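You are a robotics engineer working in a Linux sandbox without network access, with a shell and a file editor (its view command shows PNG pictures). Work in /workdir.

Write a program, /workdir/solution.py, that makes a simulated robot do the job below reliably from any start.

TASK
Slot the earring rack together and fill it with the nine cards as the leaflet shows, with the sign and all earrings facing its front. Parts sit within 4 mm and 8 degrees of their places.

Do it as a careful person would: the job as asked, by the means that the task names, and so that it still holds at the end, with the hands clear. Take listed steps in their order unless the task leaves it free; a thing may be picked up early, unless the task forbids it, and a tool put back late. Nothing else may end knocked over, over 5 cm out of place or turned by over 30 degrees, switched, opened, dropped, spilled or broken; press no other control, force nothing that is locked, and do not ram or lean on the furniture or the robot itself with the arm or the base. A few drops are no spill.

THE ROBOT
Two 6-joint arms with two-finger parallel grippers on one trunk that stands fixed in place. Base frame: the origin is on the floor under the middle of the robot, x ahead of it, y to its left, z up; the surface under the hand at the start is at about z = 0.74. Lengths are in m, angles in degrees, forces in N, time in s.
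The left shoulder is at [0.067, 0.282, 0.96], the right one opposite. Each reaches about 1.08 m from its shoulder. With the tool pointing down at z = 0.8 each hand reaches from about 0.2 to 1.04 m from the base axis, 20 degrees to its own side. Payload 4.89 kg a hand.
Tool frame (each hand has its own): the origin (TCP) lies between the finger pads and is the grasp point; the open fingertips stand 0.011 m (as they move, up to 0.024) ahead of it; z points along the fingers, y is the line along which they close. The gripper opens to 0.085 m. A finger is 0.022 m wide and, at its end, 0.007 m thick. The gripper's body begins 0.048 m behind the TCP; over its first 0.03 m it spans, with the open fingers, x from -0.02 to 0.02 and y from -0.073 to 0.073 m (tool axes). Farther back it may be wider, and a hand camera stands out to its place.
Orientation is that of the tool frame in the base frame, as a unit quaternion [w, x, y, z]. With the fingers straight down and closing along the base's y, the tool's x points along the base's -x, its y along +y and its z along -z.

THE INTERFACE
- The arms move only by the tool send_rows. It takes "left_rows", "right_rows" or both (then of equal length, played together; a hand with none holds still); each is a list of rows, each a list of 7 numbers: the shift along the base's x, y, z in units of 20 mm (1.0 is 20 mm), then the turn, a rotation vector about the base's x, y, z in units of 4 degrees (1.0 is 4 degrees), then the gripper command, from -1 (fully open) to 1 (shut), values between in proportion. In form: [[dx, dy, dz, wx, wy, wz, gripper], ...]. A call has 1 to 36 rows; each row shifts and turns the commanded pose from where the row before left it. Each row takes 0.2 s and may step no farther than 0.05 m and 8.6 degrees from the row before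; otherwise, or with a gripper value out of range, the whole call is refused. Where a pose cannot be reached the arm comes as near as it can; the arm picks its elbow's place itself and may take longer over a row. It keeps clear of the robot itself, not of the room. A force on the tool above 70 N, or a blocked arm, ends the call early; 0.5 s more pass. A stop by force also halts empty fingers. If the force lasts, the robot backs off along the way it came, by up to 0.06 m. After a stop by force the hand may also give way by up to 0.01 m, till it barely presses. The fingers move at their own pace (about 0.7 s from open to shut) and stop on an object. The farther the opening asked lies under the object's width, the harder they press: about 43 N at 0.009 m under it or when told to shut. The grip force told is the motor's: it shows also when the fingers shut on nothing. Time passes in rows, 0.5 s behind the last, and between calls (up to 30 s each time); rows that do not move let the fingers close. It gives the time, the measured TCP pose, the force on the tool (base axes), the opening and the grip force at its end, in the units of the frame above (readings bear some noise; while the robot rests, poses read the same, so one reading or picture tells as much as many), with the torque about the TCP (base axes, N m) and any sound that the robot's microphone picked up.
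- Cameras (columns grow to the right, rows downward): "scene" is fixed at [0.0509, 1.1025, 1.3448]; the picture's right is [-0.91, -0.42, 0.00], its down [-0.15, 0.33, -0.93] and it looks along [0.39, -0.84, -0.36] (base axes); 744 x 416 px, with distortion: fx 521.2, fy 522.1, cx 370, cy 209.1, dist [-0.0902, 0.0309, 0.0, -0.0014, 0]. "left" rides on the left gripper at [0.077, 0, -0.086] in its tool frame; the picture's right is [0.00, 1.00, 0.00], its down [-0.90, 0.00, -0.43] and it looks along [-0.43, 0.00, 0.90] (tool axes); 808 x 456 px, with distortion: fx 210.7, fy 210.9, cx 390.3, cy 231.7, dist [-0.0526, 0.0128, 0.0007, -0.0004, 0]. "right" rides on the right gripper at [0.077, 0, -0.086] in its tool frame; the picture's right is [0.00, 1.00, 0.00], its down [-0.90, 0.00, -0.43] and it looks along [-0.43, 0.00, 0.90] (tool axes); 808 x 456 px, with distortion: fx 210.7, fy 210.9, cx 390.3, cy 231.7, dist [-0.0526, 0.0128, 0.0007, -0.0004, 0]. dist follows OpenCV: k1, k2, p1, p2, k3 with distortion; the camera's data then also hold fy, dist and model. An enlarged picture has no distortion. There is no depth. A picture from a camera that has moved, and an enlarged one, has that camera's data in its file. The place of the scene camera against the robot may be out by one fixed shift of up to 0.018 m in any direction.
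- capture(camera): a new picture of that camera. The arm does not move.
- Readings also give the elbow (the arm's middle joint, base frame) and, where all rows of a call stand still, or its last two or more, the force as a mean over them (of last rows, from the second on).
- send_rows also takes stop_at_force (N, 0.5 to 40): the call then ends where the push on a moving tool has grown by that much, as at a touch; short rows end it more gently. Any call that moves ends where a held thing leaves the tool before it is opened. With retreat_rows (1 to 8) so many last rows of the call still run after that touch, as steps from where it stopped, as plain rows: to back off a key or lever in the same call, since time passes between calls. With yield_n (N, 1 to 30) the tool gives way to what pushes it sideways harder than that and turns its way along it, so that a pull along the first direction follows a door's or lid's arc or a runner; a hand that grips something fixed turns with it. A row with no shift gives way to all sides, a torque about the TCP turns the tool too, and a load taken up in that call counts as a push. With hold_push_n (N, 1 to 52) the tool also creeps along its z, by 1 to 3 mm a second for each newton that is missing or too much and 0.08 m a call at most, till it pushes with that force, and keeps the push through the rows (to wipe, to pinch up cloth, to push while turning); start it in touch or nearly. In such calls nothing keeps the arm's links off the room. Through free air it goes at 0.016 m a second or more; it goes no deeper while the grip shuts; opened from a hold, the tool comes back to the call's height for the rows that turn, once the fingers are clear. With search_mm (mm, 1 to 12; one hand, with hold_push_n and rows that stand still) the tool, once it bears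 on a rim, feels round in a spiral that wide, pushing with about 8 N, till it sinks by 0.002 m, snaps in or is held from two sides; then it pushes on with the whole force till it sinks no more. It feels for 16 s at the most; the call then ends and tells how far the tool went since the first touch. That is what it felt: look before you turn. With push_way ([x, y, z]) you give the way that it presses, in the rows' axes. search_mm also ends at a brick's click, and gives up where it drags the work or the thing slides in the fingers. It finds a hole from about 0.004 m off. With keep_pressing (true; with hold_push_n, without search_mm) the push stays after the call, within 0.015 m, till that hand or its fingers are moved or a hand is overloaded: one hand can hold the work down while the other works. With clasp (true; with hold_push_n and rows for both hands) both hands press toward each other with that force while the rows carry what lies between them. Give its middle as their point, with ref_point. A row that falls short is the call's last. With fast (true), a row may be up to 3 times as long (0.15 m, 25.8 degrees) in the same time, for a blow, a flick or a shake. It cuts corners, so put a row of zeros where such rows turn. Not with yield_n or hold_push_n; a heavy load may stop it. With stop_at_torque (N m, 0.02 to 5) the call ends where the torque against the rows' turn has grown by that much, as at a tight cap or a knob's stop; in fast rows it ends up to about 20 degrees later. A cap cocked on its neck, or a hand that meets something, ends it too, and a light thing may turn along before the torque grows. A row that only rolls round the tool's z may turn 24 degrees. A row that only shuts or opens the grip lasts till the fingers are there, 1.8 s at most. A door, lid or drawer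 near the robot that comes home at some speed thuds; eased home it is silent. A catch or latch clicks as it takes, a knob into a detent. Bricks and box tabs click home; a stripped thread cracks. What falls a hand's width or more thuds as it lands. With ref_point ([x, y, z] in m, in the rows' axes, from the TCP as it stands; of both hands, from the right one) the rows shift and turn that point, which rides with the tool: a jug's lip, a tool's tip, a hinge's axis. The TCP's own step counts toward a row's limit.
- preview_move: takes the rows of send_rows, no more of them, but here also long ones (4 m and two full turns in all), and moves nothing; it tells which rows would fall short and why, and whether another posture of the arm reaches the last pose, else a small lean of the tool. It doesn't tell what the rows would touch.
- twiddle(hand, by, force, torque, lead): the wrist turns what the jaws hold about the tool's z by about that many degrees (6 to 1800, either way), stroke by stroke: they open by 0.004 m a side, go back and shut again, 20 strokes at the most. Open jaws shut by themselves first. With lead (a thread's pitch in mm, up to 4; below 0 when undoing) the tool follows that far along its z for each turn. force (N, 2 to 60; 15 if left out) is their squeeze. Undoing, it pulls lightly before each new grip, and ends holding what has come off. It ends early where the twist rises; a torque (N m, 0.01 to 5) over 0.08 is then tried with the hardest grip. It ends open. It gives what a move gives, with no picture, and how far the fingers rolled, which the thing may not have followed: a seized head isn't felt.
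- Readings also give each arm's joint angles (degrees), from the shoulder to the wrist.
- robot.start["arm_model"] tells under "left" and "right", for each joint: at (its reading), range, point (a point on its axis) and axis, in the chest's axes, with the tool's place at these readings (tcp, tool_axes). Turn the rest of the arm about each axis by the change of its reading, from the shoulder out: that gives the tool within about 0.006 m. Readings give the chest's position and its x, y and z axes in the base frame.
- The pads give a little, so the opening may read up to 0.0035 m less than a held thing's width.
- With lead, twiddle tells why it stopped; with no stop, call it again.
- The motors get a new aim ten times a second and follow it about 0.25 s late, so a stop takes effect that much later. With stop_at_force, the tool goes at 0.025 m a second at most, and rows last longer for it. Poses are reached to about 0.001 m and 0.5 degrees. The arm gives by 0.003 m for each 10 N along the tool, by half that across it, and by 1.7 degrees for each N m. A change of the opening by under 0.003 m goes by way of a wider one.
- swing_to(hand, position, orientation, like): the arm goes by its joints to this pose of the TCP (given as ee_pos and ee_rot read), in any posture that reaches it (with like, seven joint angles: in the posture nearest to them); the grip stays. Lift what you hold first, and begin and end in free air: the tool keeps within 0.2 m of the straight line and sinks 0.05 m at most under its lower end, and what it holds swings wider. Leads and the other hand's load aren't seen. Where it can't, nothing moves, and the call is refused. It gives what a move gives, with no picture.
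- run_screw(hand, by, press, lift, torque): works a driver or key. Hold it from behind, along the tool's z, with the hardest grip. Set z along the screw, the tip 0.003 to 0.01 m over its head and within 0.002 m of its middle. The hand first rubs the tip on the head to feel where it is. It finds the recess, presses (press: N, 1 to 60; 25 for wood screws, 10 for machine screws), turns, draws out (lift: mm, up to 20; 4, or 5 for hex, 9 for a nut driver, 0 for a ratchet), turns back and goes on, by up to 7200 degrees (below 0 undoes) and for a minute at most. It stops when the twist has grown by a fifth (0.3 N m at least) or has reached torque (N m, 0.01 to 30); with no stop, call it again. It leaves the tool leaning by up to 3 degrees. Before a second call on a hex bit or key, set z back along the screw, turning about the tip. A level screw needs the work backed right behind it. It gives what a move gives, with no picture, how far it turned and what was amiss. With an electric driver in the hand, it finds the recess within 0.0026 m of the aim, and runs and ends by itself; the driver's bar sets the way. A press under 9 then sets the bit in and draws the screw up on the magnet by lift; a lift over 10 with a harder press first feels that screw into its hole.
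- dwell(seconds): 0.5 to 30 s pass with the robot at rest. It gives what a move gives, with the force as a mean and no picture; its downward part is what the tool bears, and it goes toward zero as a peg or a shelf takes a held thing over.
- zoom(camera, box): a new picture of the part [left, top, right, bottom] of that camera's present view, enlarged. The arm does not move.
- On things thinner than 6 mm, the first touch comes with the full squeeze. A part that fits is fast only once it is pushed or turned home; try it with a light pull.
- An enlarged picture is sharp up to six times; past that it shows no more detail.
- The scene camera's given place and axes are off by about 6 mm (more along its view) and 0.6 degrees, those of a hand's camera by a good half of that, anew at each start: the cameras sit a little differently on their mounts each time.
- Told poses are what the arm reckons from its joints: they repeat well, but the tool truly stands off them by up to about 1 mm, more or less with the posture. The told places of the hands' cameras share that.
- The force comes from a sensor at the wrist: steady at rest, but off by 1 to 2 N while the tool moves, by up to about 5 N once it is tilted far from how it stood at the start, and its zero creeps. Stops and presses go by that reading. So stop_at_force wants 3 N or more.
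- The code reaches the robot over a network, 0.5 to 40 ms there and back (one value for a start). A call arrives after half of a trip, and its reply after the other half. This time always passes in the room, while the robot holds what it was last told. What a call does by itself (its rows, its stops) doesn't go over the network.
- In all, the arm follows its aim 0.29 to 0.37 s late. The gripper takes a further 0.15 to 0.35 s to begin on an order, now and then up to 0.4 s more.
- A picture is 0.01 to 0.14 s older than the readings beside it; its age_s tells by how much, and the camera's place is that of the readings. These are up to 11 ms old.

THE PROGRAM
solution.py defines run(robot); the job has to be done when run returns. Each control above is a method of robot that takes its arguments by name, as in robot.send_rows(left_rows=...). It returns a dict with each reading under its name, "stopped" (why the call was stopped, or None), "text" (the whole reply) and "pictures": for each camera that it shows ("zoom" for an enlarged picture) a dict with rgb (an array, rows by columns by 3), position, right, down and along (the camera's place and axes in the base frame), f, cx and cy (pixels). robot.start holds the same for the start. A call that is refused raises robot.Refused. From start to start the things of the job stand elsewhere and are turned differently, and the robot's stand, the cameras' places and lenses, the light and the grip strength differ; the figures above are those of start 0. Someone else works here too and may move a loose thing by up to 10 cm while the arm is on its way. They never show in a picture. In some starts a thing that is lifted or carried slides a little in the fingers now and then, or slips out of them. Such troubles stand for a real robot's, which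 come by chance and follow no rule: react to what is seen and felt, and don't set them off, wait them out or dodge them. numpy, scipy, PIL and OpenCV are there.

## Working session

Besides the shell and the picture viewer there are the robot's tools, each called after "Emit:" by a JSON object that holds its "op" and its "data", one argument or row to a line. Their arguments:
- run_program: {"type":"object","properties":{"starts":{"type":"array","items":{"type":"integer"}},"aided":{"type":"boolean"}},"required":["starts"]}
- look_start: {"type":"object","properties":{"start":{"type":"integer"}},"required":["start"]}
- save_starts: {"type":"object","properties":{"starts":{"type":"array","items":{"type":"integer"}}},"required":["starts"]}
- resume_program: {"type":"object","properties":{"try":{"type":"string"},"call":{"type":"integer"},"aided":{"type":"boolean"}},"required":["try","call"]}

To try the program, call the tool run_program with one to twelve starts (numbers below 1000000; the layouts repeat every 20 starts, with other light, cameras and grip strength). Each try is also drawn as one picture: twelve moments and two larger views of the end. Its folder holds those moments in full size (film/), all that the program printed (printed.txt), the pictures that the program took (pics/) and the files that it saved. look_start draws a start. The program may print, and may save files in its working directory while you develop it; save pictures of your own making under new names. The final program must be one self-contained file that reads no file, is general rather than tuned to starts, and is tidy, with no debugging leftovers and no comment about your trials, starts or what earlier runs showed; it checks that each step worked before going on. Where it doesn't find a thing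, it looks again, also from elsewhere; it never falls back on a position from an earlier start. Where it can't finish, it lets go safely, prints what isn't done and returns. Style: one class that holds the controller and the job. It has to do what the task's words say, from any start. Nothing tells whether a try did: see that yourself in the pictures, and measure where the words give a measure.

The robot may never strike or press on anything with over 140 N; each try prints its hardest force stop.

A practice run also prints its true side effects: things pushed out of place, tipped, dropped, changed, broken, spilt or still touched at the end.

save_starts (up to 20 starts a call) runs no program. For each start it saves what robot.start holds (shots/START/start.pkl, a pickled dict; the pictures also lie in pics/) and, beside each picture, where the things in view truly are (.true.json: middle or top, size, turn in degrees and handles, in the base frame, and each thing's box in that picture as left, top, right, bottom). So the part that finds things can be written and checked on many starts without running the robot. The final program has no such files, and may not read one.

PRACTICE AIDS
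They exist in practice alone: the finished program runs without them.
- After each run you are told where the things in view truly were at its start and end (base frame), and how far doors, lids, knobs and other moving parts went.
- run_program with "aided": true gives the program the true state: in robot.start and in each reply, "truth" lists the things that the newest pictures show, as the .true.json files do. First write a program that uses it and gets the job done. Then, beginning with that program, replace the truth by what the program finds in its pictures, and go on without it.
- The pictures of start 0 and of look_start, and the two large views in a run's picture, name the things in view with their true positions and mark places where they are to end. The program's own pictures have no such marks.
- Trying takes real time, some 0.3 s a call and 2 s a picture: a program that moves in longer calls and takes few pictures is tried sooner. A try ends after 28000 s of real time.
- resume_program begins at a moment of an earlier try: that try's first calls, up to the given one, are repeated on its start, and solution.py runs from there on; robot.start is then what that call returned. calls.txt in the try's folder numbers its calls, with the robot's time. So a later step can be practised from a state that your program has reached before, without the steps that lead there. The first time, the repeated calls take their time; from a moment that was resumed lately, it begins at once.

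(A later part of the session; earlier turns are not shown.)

View /workdir/view/scene0.jpg

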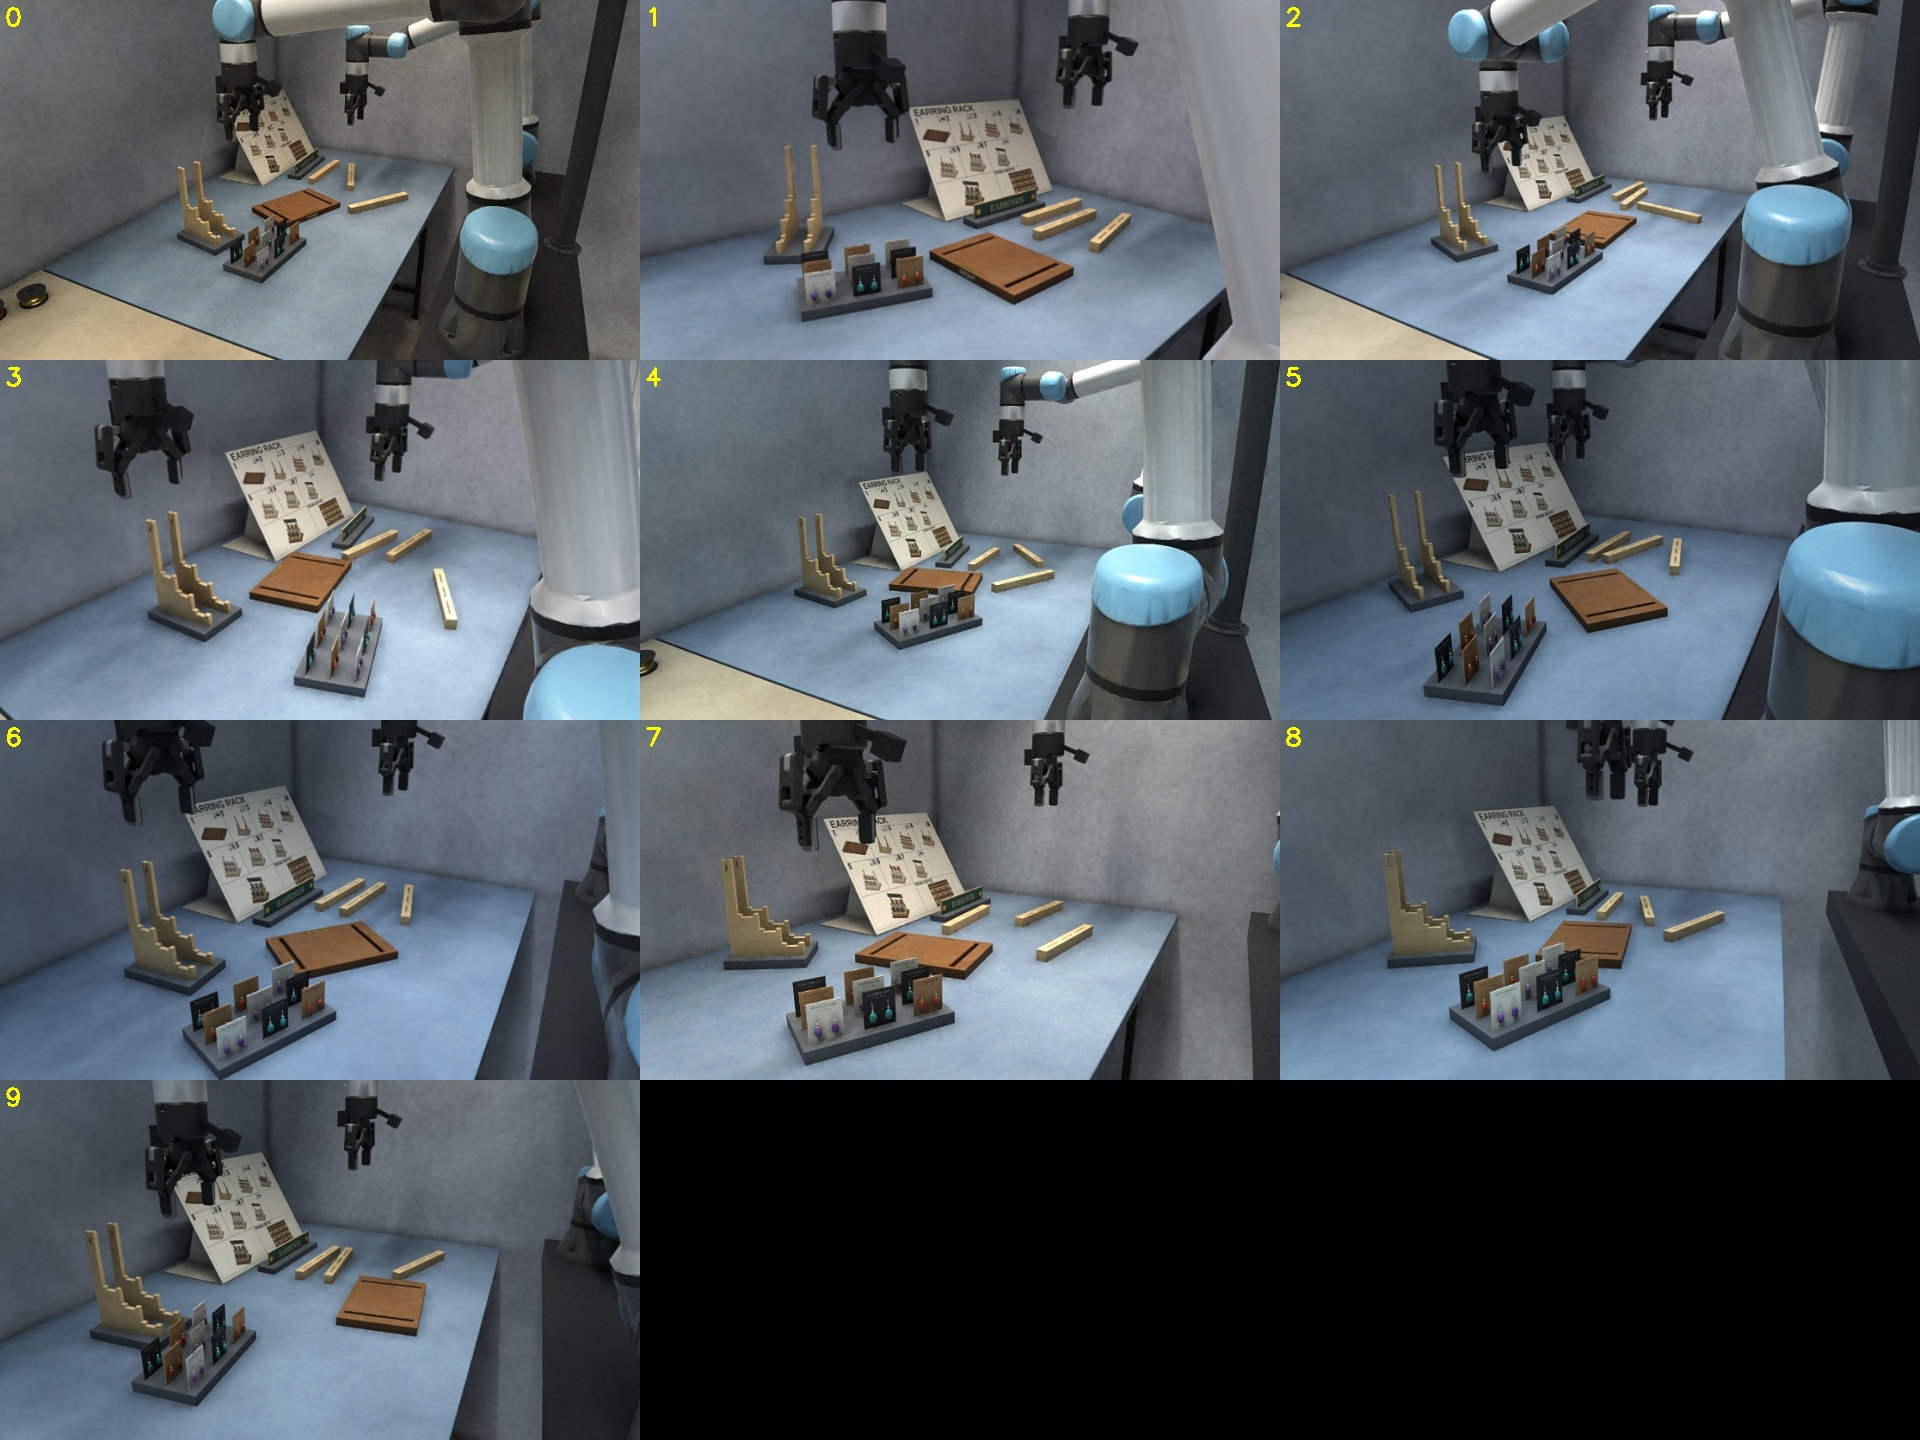

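View /workdir/view/scene1.jpg

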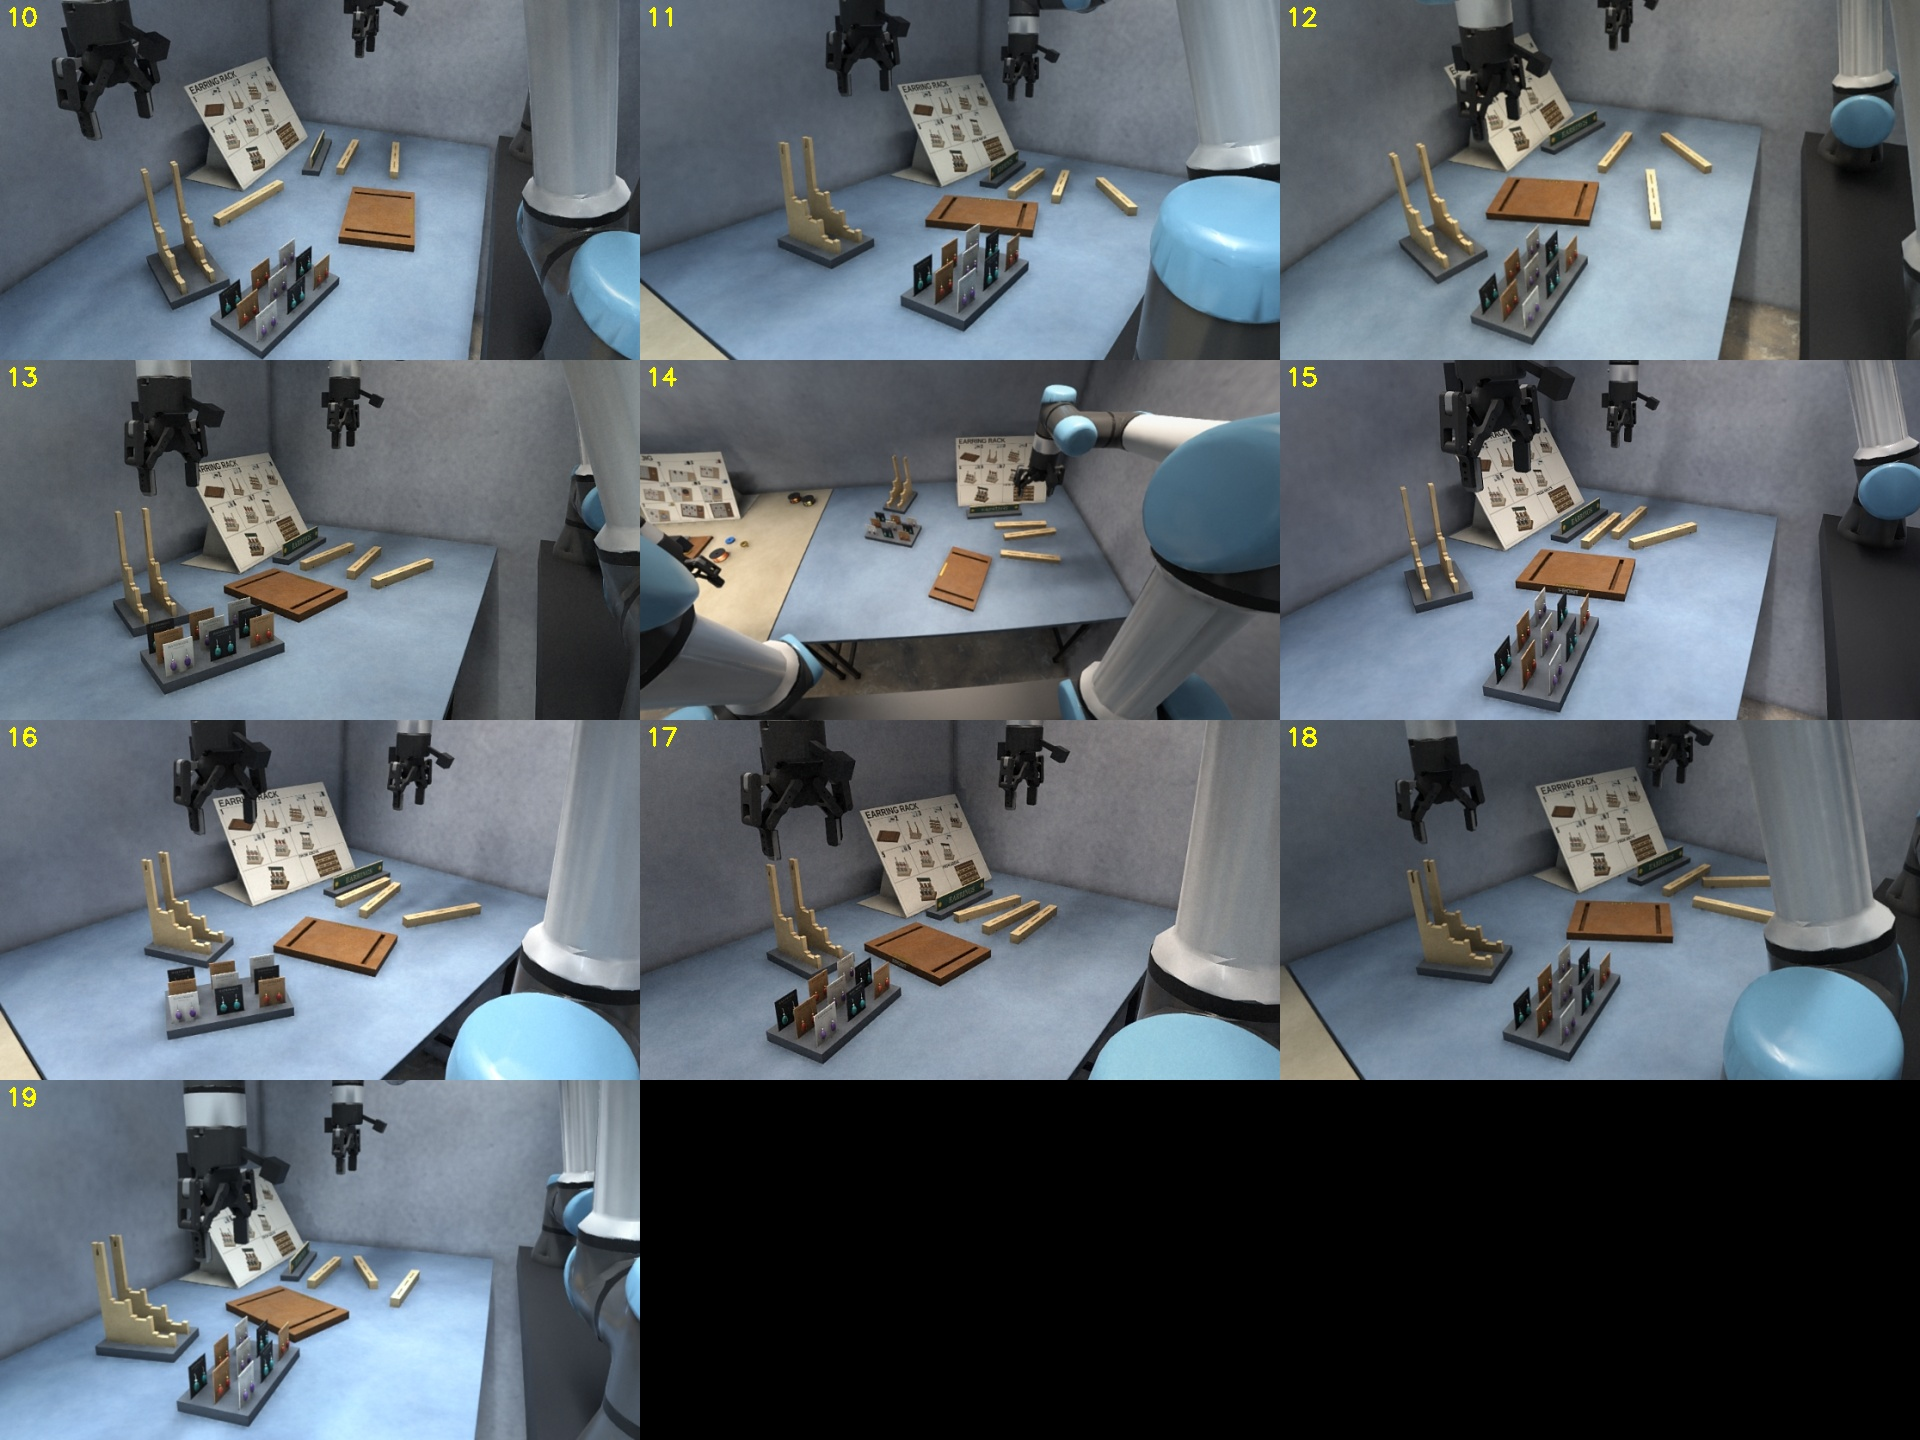

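```bash
cd /workdir; cat > tools/lib0.py <<'E'
import numpy as np, cv2, pickle
from scipy.spatial.transform import Rotation as Rot
def q2R(q): return Rot.from_quat([q[1],q[2],q[3],q[0]]).as_matrix()
def R2q(R):
    q=Rot.from_matrix(R).as_quat(); return [float(q[3]),float(q[0]),float(q[1]),float(q[2])]
def Rz(a): return Rot.from_euler('z',a,degrees=True).as_matrix()
def Ry(a): return Rot.from_euler('y',a,degrees=True).as_matrix()
def Rx(a): return Rot.from_euler('x',a,degrees=True).as_matrix()
DOWN=np.diag([-1.,1,-1])
CAM=np.array([0.077,0,-0.086]); ALONG=np.array([-0.4295,0,0.9031])
class X:
    def __init__(s,robot):
        s.r=robot; s.last=robot.start; s.g={'left':-1,'right':-1}; s.n=0
    def pose(s,h): return np.array(s.last[h+'_ee_pos']),q2R(s.last[h+'_ee_rot'])
    def move(s,h,p,R,g=None,step=0.04,**kw):
        if g is not None: s.g[h]=g
        p0,R0=s.pose(h); d=np.array(p)-p0; w=Rot.from_matrix(R@R0.T).as_rotvec(degrees=True)
        n=int(max(1,np.ceil(np.linalg.norm(d)/step),np.ceil(np.linalg.norm(w)/8)))
        rows=[list(map(float,[*(d/n/0.02),*(w/n/4),s.g[h]]))]*n
        while rows:
            s.last=s.r.send_rows(**{h+'_rows':rows[:36]},**kw); rows=rows[36:]
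        p1,R1=s.pose(h)
        print('move',h,np.round(p,4),'err',np.round((p1-p)*1000,1),np.round(Rot.from_matrix(R1@R.T).as_rotvec(degrees=True),2),s.last['stopped'],s.last[h+'_joint angles'],s.last[h+'_ft_force'],list(s.last['pictures']))
        return s.last
    def aim(s,h,target,dist,yaw,pitch):
        R=Rz(yaw)@Ry(-pitch)@DOWN
        c=np.array(target)-R@ALONG*dist
        return s.move(h,c-R@CAM,R)
    def zoom(s,h,box,name):
        o=s.r.zoom(camera=h,box=[int(b) for b in box]); p=o['pictures']['zoom']
        cv2.imwrite(name+'.png',p['rgb'][:,:,::-1]); pickle.dump(o,open(name+'.pkl','wb'))
        print(name,{k:(v if k!='rgb' else v.shape) for k,v in p.items()},o['time'] if 'time' in o else None)
    def cap(s,h,name):
        o=s.r.capture(camera=h); p=o['pictures'][h]
        cv2.imwrite(name+'.png',p['rgb'][:,:,::-1]); pickle.dump(o,open(name+'.pkl','wb'))
E
cat tools/lib0.py > solution.py; cat >> solution.py <<'E'
def run(robot):
    x=X(robot)
    print(robot.start.get('truth'))
    x.zoom('scene',[300,100,490,260],'leaf_scene')
    x.aim('right',[0.95,-0.35,0.86],0.33,0,40)
    print(x.last['text'])
    x.cap('right','leaf')
    x.zoom('right',[240,100,540,340],'leaf_z')
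    for i,(a,b) in enumerate([(250,110),(380,110),(250,210),(380,210)]):
        x.zoom('right',[a,b,a+160,b+110],f'leaf_z{i}')
    x.aim('left',[0.935,0.137,0.846],0.3,0,20)
    x.cap('left','pan')
    x.zoom('left',[290,130,490,330],'pan_z')
E
```

```text
(no output)
```

Emit:
{"op": "run_program", "data": {
  "starts": [1],
  "aided": true
}}

```text
start 1: the program ran to its end; ended at 4 s after 11 calls; force stops 0; side effects: none; picture: runs/003_start1/film.png
truly, at the start (base frame, m): rack base middle [0.606, -0.118, 0.749], turned 179.0 degrees; stepped side panel middle [0.951, 0.159, 0.846], turned -125.0 degrees; stepped side panel middle [0.919, 0.115, 0.846], turned -125.0 degrees; slotted rail middle [0.55, -0.426, 0.751], turned -77.0 degrees; black earring card middle [0.644, 0.143, 0.779], turned -108.0 degrees; black earring card middle [0.659, 0.062, 0.779], turned -108.0 degrees; black earring card middle [0.742, 0.186, 0.779], turned -108.0 degrees; slotted rail middle [0.649, -0.39, 0.751], turned -90.0 degrees; white earring card middle [0.667, 0.211, 0.779], turned -108.0 degrees; white earring card middle [0.682, 0.131, 0.779], turned -108.0 degrees; white earring card middle [0.697, 0.05, 0.779], turned -108.0 degrees; slotted rail middle [0.727, -0.44, 0.751], turned -90.0 degrees; brown earring card middle [0.621, 0.075, 0.779], turned -108.0 degrees; brown earring card middle [0.705, 0.199, 0.779], turned -108.0 degrees; brown earring card middle [0.72, 0.118, 0.779], turned -108.0 degrees; green sign middle [0.803, -0.347, 0.769], turned -90.0 degrees
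truly, at the end (base frame, m): rack base middle [0.606, -0.118, 0.749], turned 179.0 degrees; stepped side panel middle [0.951, 0.159, 0.846], turned -125.0 degrees; stepped side panel middle [0.919, 0.115, 0.846], turned -125.0 degrees; slotted rail middle [0.55, -0.426, 0.751], turned -77.0 degrees; black earring card middle [0.644, 0.143, 0.779], turned -108.0 degrees; black earring card middle [0.659, 0.062, 0.779], turned -108.0 degrees; black earring card middle [0.742, 0.186, 0.779], turned -108.0 degrees; slotted rail middle [0.649, -0.39, 0.751], turned -90.0 degrees; white earring card middle [0.667, 0.211, 0.779], turned -108.0 degrees; white earring card middle [0.682, 0.131, 0.779], turned -108.0 degrees; white earring card middle [0.697, 0.05, 0.779], turned -108.0 degrees; slotted rail middle [0.727, -0.44, 0.751], turned -90.0 degrees; brown earring card middle [0.621, 0.075, 0.779], turned -108.0 degrees; brown earring card middle [0.705, 0.199, 0.779], turned -108.0 degrees; brown earring card middle [0.72, 0.118, 0.779], turned -108.0 degrees; green sign middle [0.803, -0.347, 0.769], turned -90.0 degrees
0.001, 1.0, 0.0]
left_ft_force: [-0.3, 0.5, 0.2]
left_wrist_torque: [-0.07, -0.04, 0.01]
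left_gripper_width: 0.0852
left_grasp_force: 0.1
left_joint angles: [14.3, 22.9, 0.0, 82.1, 105.0, 90.0, 14.3]
left_elbow: [0.219, 0.372, 1.3509]
right_ee_pos: [0.7636, -0.3497, 0.9812]
right_ee_rot: [0.339, -0.002, 0.941, -0.001]
right_ft_force: [-1.7, -1.2, -2.0]
right_wrist_torque: [0.08, -0.41, 0.05]
right_gripper_width: 0.0852
right_grasp_force: 0.0
right_joint angles: [-6.7, 21.9, 0.0, 107.8, 169.1, 85.8, -5.3]
right_elbow: [0.2181, -0.4311, 1.3539]
right joints allow a turn about the tool's z of: [180.0, -170.0]
chest position: [0.0001, -0.0001, 0.96]
chest axes: [[1.0, 0.0, -0.0001], [0.0, 1.0, 0.0001], [0.0001, -0.0001, 1.0]]
leaf_z {'position': array([ 0.6497, -0.3512,  0.9993]), 'right': array([ 4.0e-04,  1.0e+00, -3.1e-03]), 'down': array([0.4178, 0.0026, 0.9086]), 'along': array([ 0.9086, -0.0016, -0.4178]), 'f': 384.9, 'cx': 404.1, 'cy': 250.6, 'age_s': 0.055, 'rgb': (455, 808, 3)} None
leaf_z0 {'position': array([ 0.6498, -0.3511,  0.9994]), 'right': array([ 1.0e-04,  1.0e+00, -3.3e-03]), 'down': array([0.4171, 0.0029, 0.9089]), 'along': array([ 0.9089, -0.0015, -0.4171]), 'f': 838.5, 'cx': 653.2, 'cy': 501.9, 'age_s': 0.038, 'rgb': (455, 808, 3)} None
leaf_z1 {'position': array([ 0.6497, -0.351 ,  0.9994]), 'right': array([ 2.0e-04,  1.0e+00, -3.3e-03]), 'down': array([0.4164, 0.003 , 0.9092]), 'along': array([ 0.9092, -0.0016, -0.4164]), 'f': 834.7, 'cx': 116.0, 'cy': 501.7, 'age_s': 0.031, 'rgb': (455, 808, 3)} None
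leaf_z2 {'position': array([ 0.6498, -0.3511,  0.9993]), 'right': array([ 2.0e-04,  1.0e+00, -3.3e-03]), 'down': array([0.4161, 0.0029, 0.9093]), 'along': array([ 0.9093, -0.0016, -0.4162]), 'f': 849.5, 'cx': 654.7, 'cy': 89.6, 'age_s': 0.048, 'rgb': (455, 808, 3)} None
leaf_z3 {'position': array([ 0.6498, -0.3511,  0.9992]), 'right': array([ 3.0e-04,  1.0e+00, -3.3e-03]), 'down': array([0.416 , 0.0029, 0.9093]), 'along': array([ 0.9093, -0.0017, -0.416 ]), 'f': 846.9, 'cx': 113.9, 'cy': 89.7, 'age_s': 0.041, 'rgb': (455, 808, 3)} None
move left [0.823 0.137 1.002] err [-0.1  0.4 -0.2] [0.11 0.55 0.02] None [12.1, 36.6, 0.0, 68.8, 124.5, 94.1, 11.4] [-0.5, -0.4, -0.1] []
pan_z {'position': array([0.7216, 0.1366, 1.0565]), 'right': array([0.002 , 1.    , 0.0012]), 'down': array([ 0.7054, -0.0023,  0.7088]), 'along': array([ 7.088e-01, -6.000e-04, -7.054e-01]), 'f': 469.2, 'cx': 404.4, 'cy': 231.8, 'age_s': 0.053, 'rgb': (455, 808, 3)} None
```

```bash
cd /workdir; ls runs/003_start1 runs/003_start1/pics; cat runs/003_start1/calls.txt; head -c 1500 runs/003_start1/printed.txt; cd runs/003_start1; python3 -c "
import cv2,numpy as np
ims=[cv2.imread(f'leaf_z{i}.png')[::-1,::-1] for i in (3,2,1,0)]
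cv2.imwrite('/workdir/view/a.png',np.vstack([np.hstack(ims[:2]),np.hstack(ims[2:])]))
cv2.imwrite('/workdir/view/b.png',np.vstack([np.hstack([cv2.imread('leaf.png')[:455][::-1,::-1],cv2.imread('leaf_z.png')[::-1,::-1]]),np.hstack([cv2.imread('pan.png')[:455][::-1,::-1],cv2.imread('pan_z.png')[::-1,::-1]])]))
"
```

```text
runs/003_start1:
calls.txt
film
film.png
leaf.pkl
leaf.png
leaf_scene.pkl
leaf_scene.png
leaf_z.pkl
leaf_z.png
leaf_z0.pkl
leaf_z0.png
leaf_z1.pkl
leaf_z1.png
leaf_z2.pkl
leaf_z2.png
leaf_z3.pkl
leaf_z3.png
pan.pkl
pan.png
pan_z.pkl
pan_z.png
pics
printed.txt
solution.py

runs/003_start1/pics:
000_left.json
000_left.png
000_right.json
000_right.png
000_scene.json
000_scene.png
001_zoom.json
001_zoom.png
003_right.json
003_right.png
004_zoom.json
004_zoom.png
005_zoom.json
005_zoom.png
006_zoom.json
006_zoom.png
007_zoom.json
007_zoom.png
008_zoom.json
008_zoom.png
010_left.json
010_left.png
011_zoom.json
011_zoom.png
1 0.1 s zoom
2 2.0 s send_rows
3 2.0 s capture
4 2.0 s zoom
5 2.1 s zoom
6 2.2 s zoom
7 2.2 s zoom
8 2.3 s zoom
9 4.0 s send_rows
10 4.0 s capture
11 4.0 s zoom
[{'name': 'rack base', 'centre': [0.606, -0.118, 0.749], 'size': [0.23, 0.16, 0.018], 'yaw': 179.0, 'tilt': 0, 'foot_top_z': [0.74, 0.758]}, {'name': 'stepped side panel', 'centre': [0.951, 0.159, 0.846], 'size': [0.009, 0.14, 0.2], 'yaw': -125.0, 'tilt': 0, 'foot_top_z': [0.746, 0.946]}, {'name': 'stepped side panel', 'centre': [0.919, 0.115, 0.846], 'size': [0.009, 0.14, 0.2], 'yaw': -125.0, 'tilt': 0, 'foot_top_z': [0.746, 0.946]}, {'name': 'slotted rail', 'centre': [0.55, -0.426, 0.751], 'size': [0.224, 0.022, 0.023], 'yaw': -77.0, 'tilt': 0, 'foot_top_z': [0.74, 0.763]}, {'name': 'black earring card', 'centre': [0.644, 0.143, 0.779], 'size': [0.045, 0.006, 0.064], 'yaw': -108.0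, 'tilt': 2, 'foot_top_z': [0.747, 0.811]}, {'name': 'black earring card', 'centre': [0.659, 0.062, 0.779], 'size': [0.045, 0.006, 0.064], 'yaw': -108.0, 'tilt': 2, 'foot_top_z': [0.747, 0.811]}, {'name': 'black earring card', 'centre': [0.742, 0.186, 0.779], 'size': [0.045, 0.006, 0.064], 'yaw': -108.0, 'tilt': 2, 'foot_top_z': [0.747, 0.811]}, {'name': 'slotted rail', 'centre': [0.649, -0.39, 0.751], 'size': [0.224, 0.022, 0.023], 'yaw': -90.0, 'tilt': 0, 'foot_top_z': [0.74, 0.763]}, {'name': 'white earring card', 'centre': [0.667, 0.211, 0.779], 'size': [0.045, 0.006, 0.064], 'yaw': -108.0, 'tilt': 2, 'foot_top_z': [0.747, 0.811]}, {'name': 'white earring card', 'centre': [0.682, 0.131, 0.779], 'size': [0.045, 0.006, 0.064], 'yaw': -108.0, 'tilt': 2, 'foot_top_z': [0.747, 0.811]}, {'name': 'whi
```

View /workdir/view/a.png

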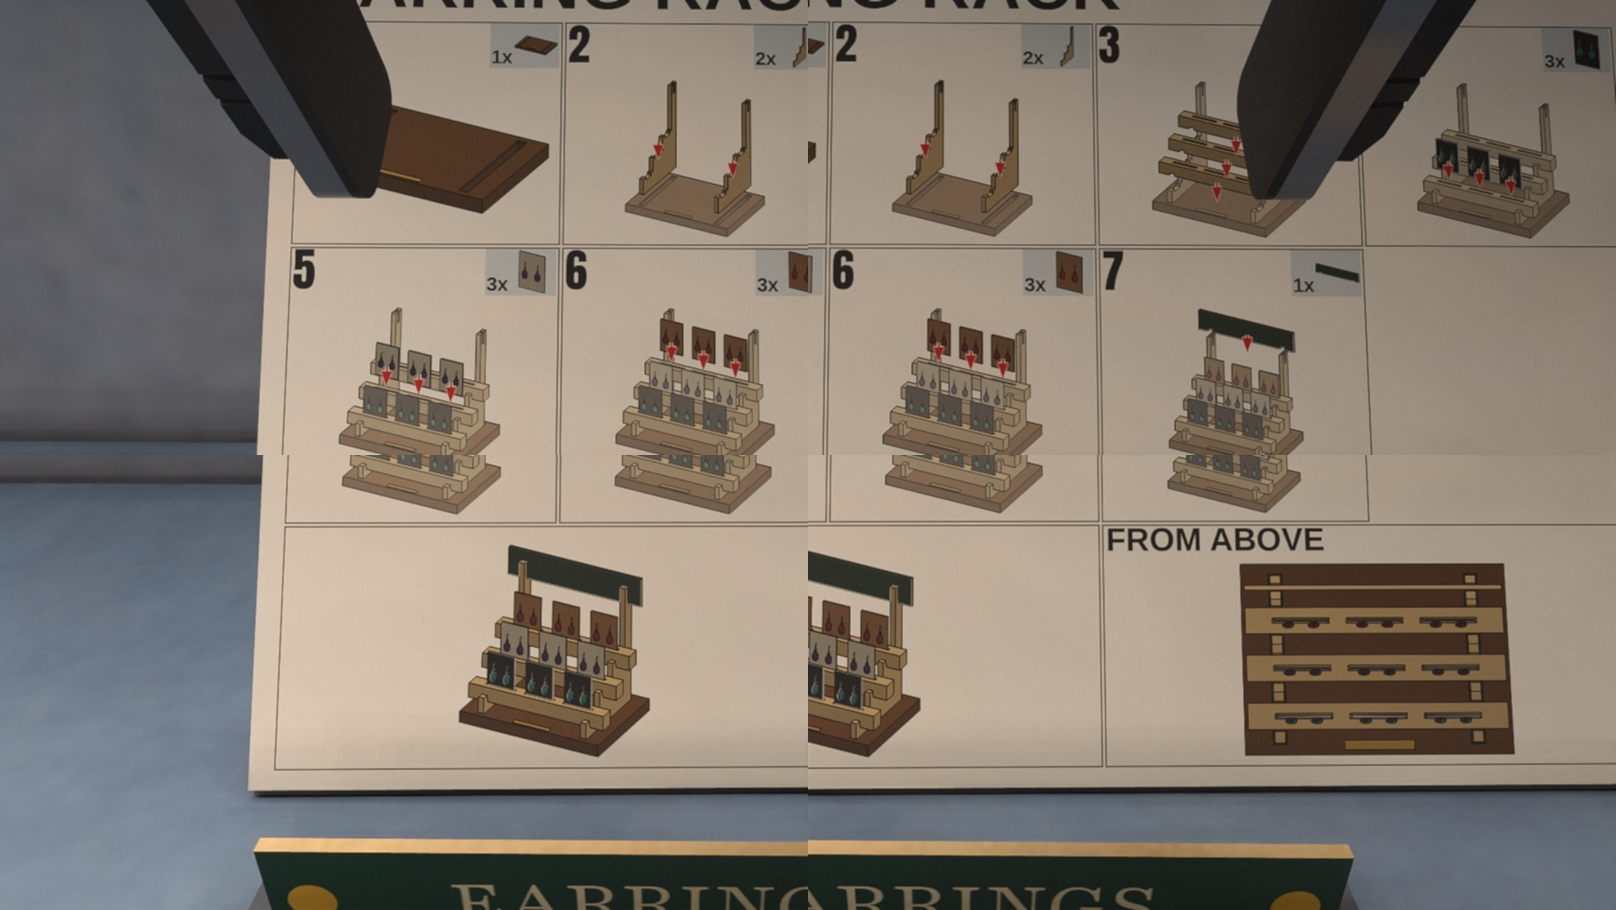

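View /workdir/view/b.png

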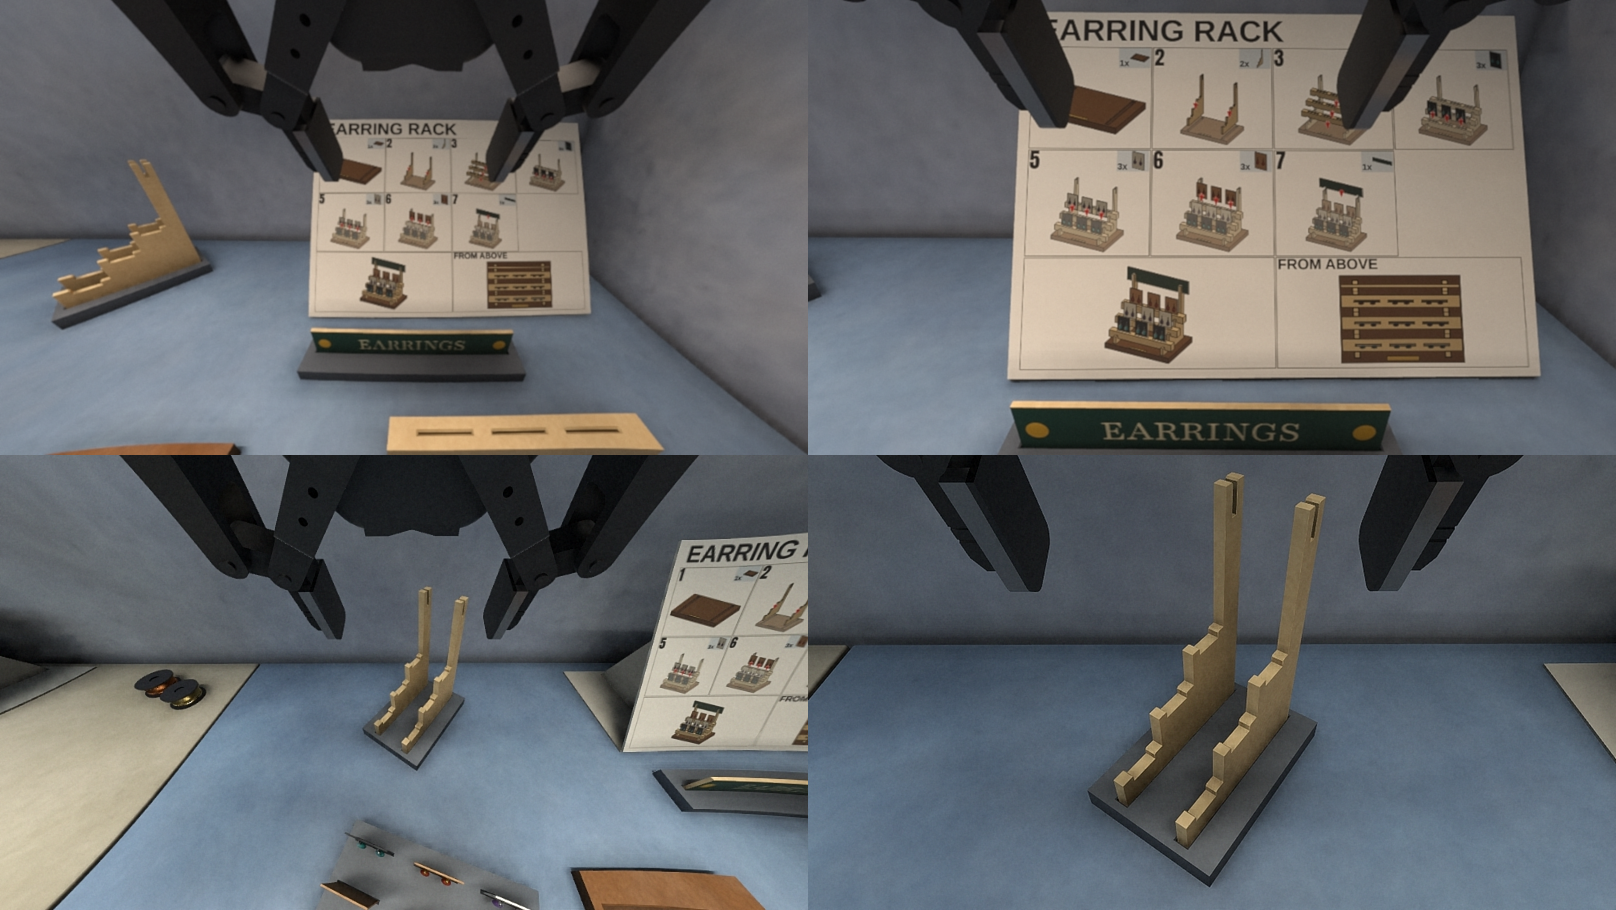

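```bash
cd /workdir; cat tools/lib0.py > solution.py; cat >> solution.py <<'E'
def box(x,h,P,w):
    p,R=x.pose(h); c=p+R@CAM; d=R.T@(np.array(P)-c)
    z=d@ALONG; u=390.3+210.7*d[1]/z; v=231.7+210.9*(d@np.array([-0.9031,0,-0.4295]))/z
    return [u-w/2,v-w*0.28,u+w/2,v+w*0.28]
def run(robot):
    x=X(robot)
    # start 7
    x.move('right',[0.5,-0.45,1.1],DOWN)
    P=[0.969,0.136,0.846]
    x.aim('left',P,0.30,-53,45)
    x.cap('left','pan'); x.zoom('left',box(x,'left',P,330),'pan_z')
    x.zoom('left',box(x,'left',[0.969-0.03*0.8,0.136-0.03*0.6,0.79],135),'pan_z1')
    x.zoom('left',box(x,'left',[0.969+0.06*0.8,0.136+0.06*0.6,0.93],135),'pan_z2')
    x.zoom('left',box(x,'left',[0.969+0.03*0.8,0.136+0.03*0.6,0.83],135),'pan_z3')
    x.move('left',[0.7,0.2,1.05],DOWN)
    P=[0.632,0.209,0.779]
    x.aim('left',P,0.22,-27,20)
    x.cap('left','cards'); x.zoom('left',box(x,'left',P,260),'cards_z');x.zoom('left',box(x,'left',P,135),'cards_z1')
    x.aim('left',P,0.22,-27,-25)
    x.cap('left','cardst'); x.zoom('left',box(x,'left',P,260),'cardst_z');x.zoom('left',box(x,'left',P,135),'cardst_z1')
    x.move('left',[0.55,0.4,1.05],DOWN)
    P=[0.731,-0.059,0.758]
    x.aim('right',P,0.25,100,-25)
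    x.cap('right','base'); x.zoom('right',box(x,'right',P,280),'base_z');x.zoom('right',box(x,'right',[0.731+0.09*0.985,-0.059+0.09*0.17,0.758],135),'base_z1')
    P=[0.509,-0.265,0.751]
    x.move('right',[0.5,-0.27,1.0],DOWN)
    x.aim('right',P,0.2,-7,-25)
    x.cap('right','railt'); x.zoom('right',box(x,'right',P,270),'railt_z');x.zoom('right',box(x,'right',[0.509+0.06*.12,-0.265+0.06,0.751],135),'railt_z1')
    x.aim('right',P,0.2,-7,35)
    x.cap('right','rail'); x.zoom('right',box(x,'right',P,270),'rail_z');x.zoom('right',box(x,'right',[0.509+0.07*.12,-0.265+0.07,0.751],135),'rail_z1')
    P=[0.86,-0.409,0.769]
    x.move('right',[0.6,-0.35,1.0],DOWN)
    x.aim('right',P,0.22,2,25)
    x.cap('right','sign'); x.zoom('right',box(x,'right',P,270),'sign_z')
    x.zoom('right',box(x,'right',[1.0,-0.4,0.86],300),'leaf_z')
E
```

```text
(no output)
```

Emit:
{"op": "run_program", "data": {
  "starts": [7],
  "aided": true
}}

```text
start 7: the program ran to its end; ended at 28 s after 35 calls; force stops 0; side effects: none; picture: runs/004_start7/film.png
truly, at the start (base frame, m): rack base middle [0.731, -0.059, 0.749], turned 10.0 degrees; stepped side panel middle [0.969, 0.136, 0.846], turned -53.0 degrees; stepped side panel middle [1.002, 0.093, 0.846], turned -53.0 degrees; slotted rail middle [0.649, -0.461, 0.751], turned 84.0 degrees; black earring card middle [0.596, 0.227, 0.779], turned -117.0 degrees; black earring card middle [0.599, 0.144, 0.779], turned -117.0 degrees; black earring card middle [0.7, 0.254, 0.779], turned -117.0 degrees; slotted rail middle [0.787, -0.314, 0.751], turned -86.0 degrees; white earring card middle [0.629, 0.291, 0.779], turned -117.0 degrees; white earring card middle [0.632, 0.209, 0.779], turned -117.0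 degrees; white earring card middle [0.634, 0.126, 0.779], turned -117.0 degrees; slotted rail middle [0.509, -0.265, 0.751], turned 83.0 degrees; brown earring card middle [0.563, 0.163, 0.779], turned -117.0 degrees; brown earring card middle [0.664, 0.273, 0.779], turned -117.0 degrees; brown earring card middle [0.667, 0.19, 0.779], turned -117.0 degrees; green sign middle [0.86, -0.409, 0.769], turned -88.0 degrees
truly, at the end (base frame, m): rack base middle [0.731, -0.059, 0.749], turned 10.0 degrees; stepped side panel middle [0.969, 0.136, 0.846], turned -53.0 degrees; stepped side panel middle [1.002, 0.093, 0.846], turned -53.0 degrees; slotted rail middle [0.649, -0.461, 0.751], turned 84.0 degrees; black earring card middle [0.596, 0.227, 0.779], turned -117.0 degrees; black earring card middle [0.599, 0.144, 0.779], turned -117.0 degrees; black earring card middle [0.7, 0.254, 0.779], turned -117.0 degrees; slotted rail middle [0.787, -0.314, 0.751], turned -86.0 degrees; white earring card middle [0.629, 0.291, 0.779], turned -117.0 degrees; white earring card middle [0.632, 0.209, 0.779], turned -117.0 degrees; white earring card middle [0.634, 0.126, 0.779], turned -117.0 degrees; slotted rail middle [0.509, -0.265, 0.751], turned 83.0 degrees; brown earring card middle [0.563, 0.163, 0.779], turned -117.0 degrees; brown earring card middle [0.664, 0.273, 0.779], turned -117.0 degrees; brown earring card middle [0.667, 0.19, 0.779], turned -117.0 degrees; green sign middle [0.86, -0.409, 0.769], turned -88.0 degrees
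ray([-0.1739,  0.9847,  0.0098]), 'along': array([-0.0063,  0.0087, -0.9999]), 'f': 1229.3, 'cx': 868.3, 'cy': 229.3, 'age_s': 0.141, 'rgb': (455, 808, 3)} None
move right [ 0.5  -0.27  1.  ] err [-0.4 -0.1 -0.3] [-0.34  0.    0.  ] None [2.2, -2.6, 0.0, 114.0, 111.3, 90.3, 2.2] [0.1, 0.3, 0.0] []
move right [ 0.5407 -0.2689  0.8405] err [ 0.  -0.6  0.2] [-0.26  0.02  0.01] None [0.5, 25.6, 0.0, 102.4, 103.2, 87.1, 6.9] [-0.3, 0.3, -0.1] []
railt_z {'position': array([ 0.5076, -0.2659,  0.9516]), 'right': array([ 0.12  ,  0.9928, -0.0037]), 'down': array([ 0.9928, -0.1199,  0.0091]), 'along': array([ 0.0085, -0.0048, -1.    ]), 'f': 613.9, 'cx': 401.3, 'cy': 230.1, 'age_s': 0.127, 'rgb': (455, 808, 3)} None
railt_z1 {'position': array([ 0.5075, -0.2659,  0.9516]), 'right': array([ 0.12  ,  0.9928, -0.0036]), 'down': array([ 0.9928, -0.12  ,  0.0093]), 'along': array([ 0.0087, -0.0047, -0.9999]), 'f': 1234.0, 'cx': 19.2, 'cy': 232.1, 'age_s': 0.11, 'rgb': (455, 808, 3)} None
move right [ 0.4479 -0.2575  0.8234] err [-0.1 -0.2  0.3] [ 0.13 -0.1   0.07] None [9.7, 21.3, 0.0, 153.0, 208.3, 99.3, 13.8] [1.0, -0.9, -0.1] []
rail_z {'position': array([ 0.3359, -0.2451,  0.8506]), 'right': array([0.1188, 0.9929, 0.0035]), 'down': array([ 0.4877, -0.0615,  0.8708]), 'along': array([ 0.8649, -0.1018, -0.4916]), 'f': 613.9, 'cx': 404.4, 'cy': 231.6, 'age_s': 0.121, 'rgb': (455, 808, 3)} None
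rail_z1 {'position': array([ 0.3359, -0.2451,  0.8505]), 'right': array([0.1188, 0.9929, 0.0034]), 'down': array([ 0.4876, -0.0614,  0.8709]), 'along': array([ 0.8649, -0.1018, -0.4915]), 'f': 1229.3, 'cx': -33.6, 'cy': 235.4, 'age_s': 0.128, 'rgb': (455, 808, 3)} None
move right [ 0.6  -0.35  1.  ] err [-0.7  0.4  0.5] [-0.11 -0.11  0.46] None [-6.8, 8.1, 0.0, 102.5, 110.8, 90.0, -7.2] [0.3, 0.2, -0.3] []
move right [ 0.7966 -0.4112  0.8637] err [ 0.4 -0.6 -0.7] [ 0.23  0.41 -0.42] None [-11.8, 34.9, 0.0, 97.9, 156.8, 84.2, -12.1] [0.3, -0.9, -0.1] []
sign_z {'position': array([ 0.6912, -0.4165,  0.9095]), 'right': array([-0.03  ,  0.9996,  0.0049]), 'down': array([0.6398, 0.0155, 0.7684]), 'along': array([ 0.7679,  0.0262, -0.64  ]), 'f': 613.9, 'cx': 404.4, 'cy': 225.5, 'age_s': 0.121, 'rgb': (455, 808, 3)} None
leaf_z {'position': array([ 0.6912, -0.4165,  0.9094]), 'right': array([-0.03  ,  0.9996,  0.0049]), 'down': array([0.6395, 0.0154, 0.7687]), 'along': array([ 0.7682,  0.0261, -0.6397]), 'f': 535.9, 'cx': 390.5, 'cy': -107.8, 'age_s': 0.118, 'rgb': (455, 808, 3)} None
```

```bash
cd /workdir; cat > tools/mont.py <<'E'
import sys,cv2,numpy as np
# mont.py out cols flip scale files...
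out,cols,flip,sc=sys.argv[1],int(sys.argv[2]),int(sys.argv[3]),float(sys.argv[4])
ims=[]
for f in sys.argv[5:]:
    im=cv2.imread(f)
    if im is None: print('missing',f); continue
    im=cv2.resize(im,(int(808*sc),int(455*sc)),interpolation=cv2.INTER_AREA if sc<1 else cv2.INTER_CUBIC) if im.shape[:2]!=(455,808) or sc!=1 else im
    if flip: im=im[::-1,::-1].copy()
    cv2.putText(im,f.split('/')[-1],(4,14),0,0.45,(0,255,255),1)
    ims.append(im)
while len(ims)%cols: ims.append(np.zeros_like(ims[0]))
cv2.imwrite(out,np.vstack([np.hstack(ims[i:i+cols]) for i in range(0,len(ims),cols)]))
E
cd runs/004_start7; grep move printed.txt; python3 ../../tools/mont.py /workdir/view/a.jpg 2 1 1 pan_z.png pan_z1.png pan_z2.png pan_z3.png cards_z1.png cardst_z1.png;  python3 ../../tools/mont.py /workdir/view/b.jpg 2 1 1 base_z.png base_z1.png railt_z.png railt_z1.png rail_z.png rail_z1.png sign_z.png leaf_z.png
```

```text
move right [ 0.5  -0.45  1.1 ] err [-0.3  0.2  0.4] [ 0.11 -0.23  0.  ] None [-21.6, -9.6, 0.0, 105.0, 95.6, 89.9, -21.6] [0.4, 0.2, -0.2] []
move left [0.8682 0.2697 0.9401] err [-0.2 -0.  -0.2] [ 0.03  0.05 -0.08] None [-9.9, 40.1, 0.0, 83.2, 147.7, 51.0, -54.1] [-0.4, 0.2, 2.0] []
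move left [0.7  0.2  1.05] err [-0.2  0.9  0.6] [ 0.11 -0.11  0.23] None [7.5, 24.2, 0.0, 73.9, 98.3, 90.1, 7.8] [0.0, -0.1, -0.2] []
move left [0.583  0.234  0.8789] err [-0.2 -0.8 -1. ] [ 0.2  -0.08 -0.22] None [2.0, 14.2, 0.0, 125.3, 157.7, 81.8, -23.9] [-0.3, 0.0, 0.8] []
move left [0.6603 0.1946 0.8885] err [0.1 0.  0.7] [-0.29  0.14 -0.06] None [11.0, 39.8, 0.0, 70.6, 86.2, 96.5, -14.7] [0.1, 0.3, -0.3] []
move left [0.55 0.4  1.05] err [ 0.4  0.7 -0.1] [ 0.11 -0.11  0.34] None [-13.6, -1.2, 0.0, 105.0, 103.8, 90.1, -13.3] [-0.3, -0.2, 0.0] []
move right [ 0.7255 -0.0279  0.8975] err [-0.8 -0.8 -0.6] [-0.11  0.36 -0.11] None [27.7, 50.0, 0.0, 55.2, 96.7, 113.6, -70.5] [-0.3, -0.2, -1.1] []
move right [ 0.5  -0.27  1.  ] err [-0.4 -0.1 -0.3] [-0.34  0.    0.  ] None [2.2, -2.6, 0.0, 114.0, 111.3, 90.3, 2.2] [0.1, 0.3, 0.0] []
move right [ 0.5407 -0.2689  0.8405] err [ 0.  -0.6  0.2] [-0.26  0.02  0.01] None [0.5, 25.6, 0.0, 102.4, 103.2, 87.1, 6.9] [-0.3, 0.3, -0.1] []
move right [ 0.4479 -0.2575  0.8234] err [-0.1 -0.2  0.3] [ 0.13 -0.1   0.07] None [9.7, 21.3, 0.0, 153.0, 208.3, 99.3, 13.8] [1.0, -0.9, -0.1] []
move right [ 0.6  -0.35  1.  ] err [-0.7  0.4  0.5] [-0.11 -0.11  0.46] None [-6.8, 8.1, 0.0, 102.5, 110.8, 90.0, -7.2] [0.3, 0.2, -0.3] []
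move right [ 0.7966 -0.4112  0.8637] err [ 0.4 -0.6 -0.7] [ 0.23  0.41 -0.42] None [-11.8, 34.9, 0.0, 97.9, 156.8, 84.2, -12.1] [0.3, -0.9, -0.1] []
```

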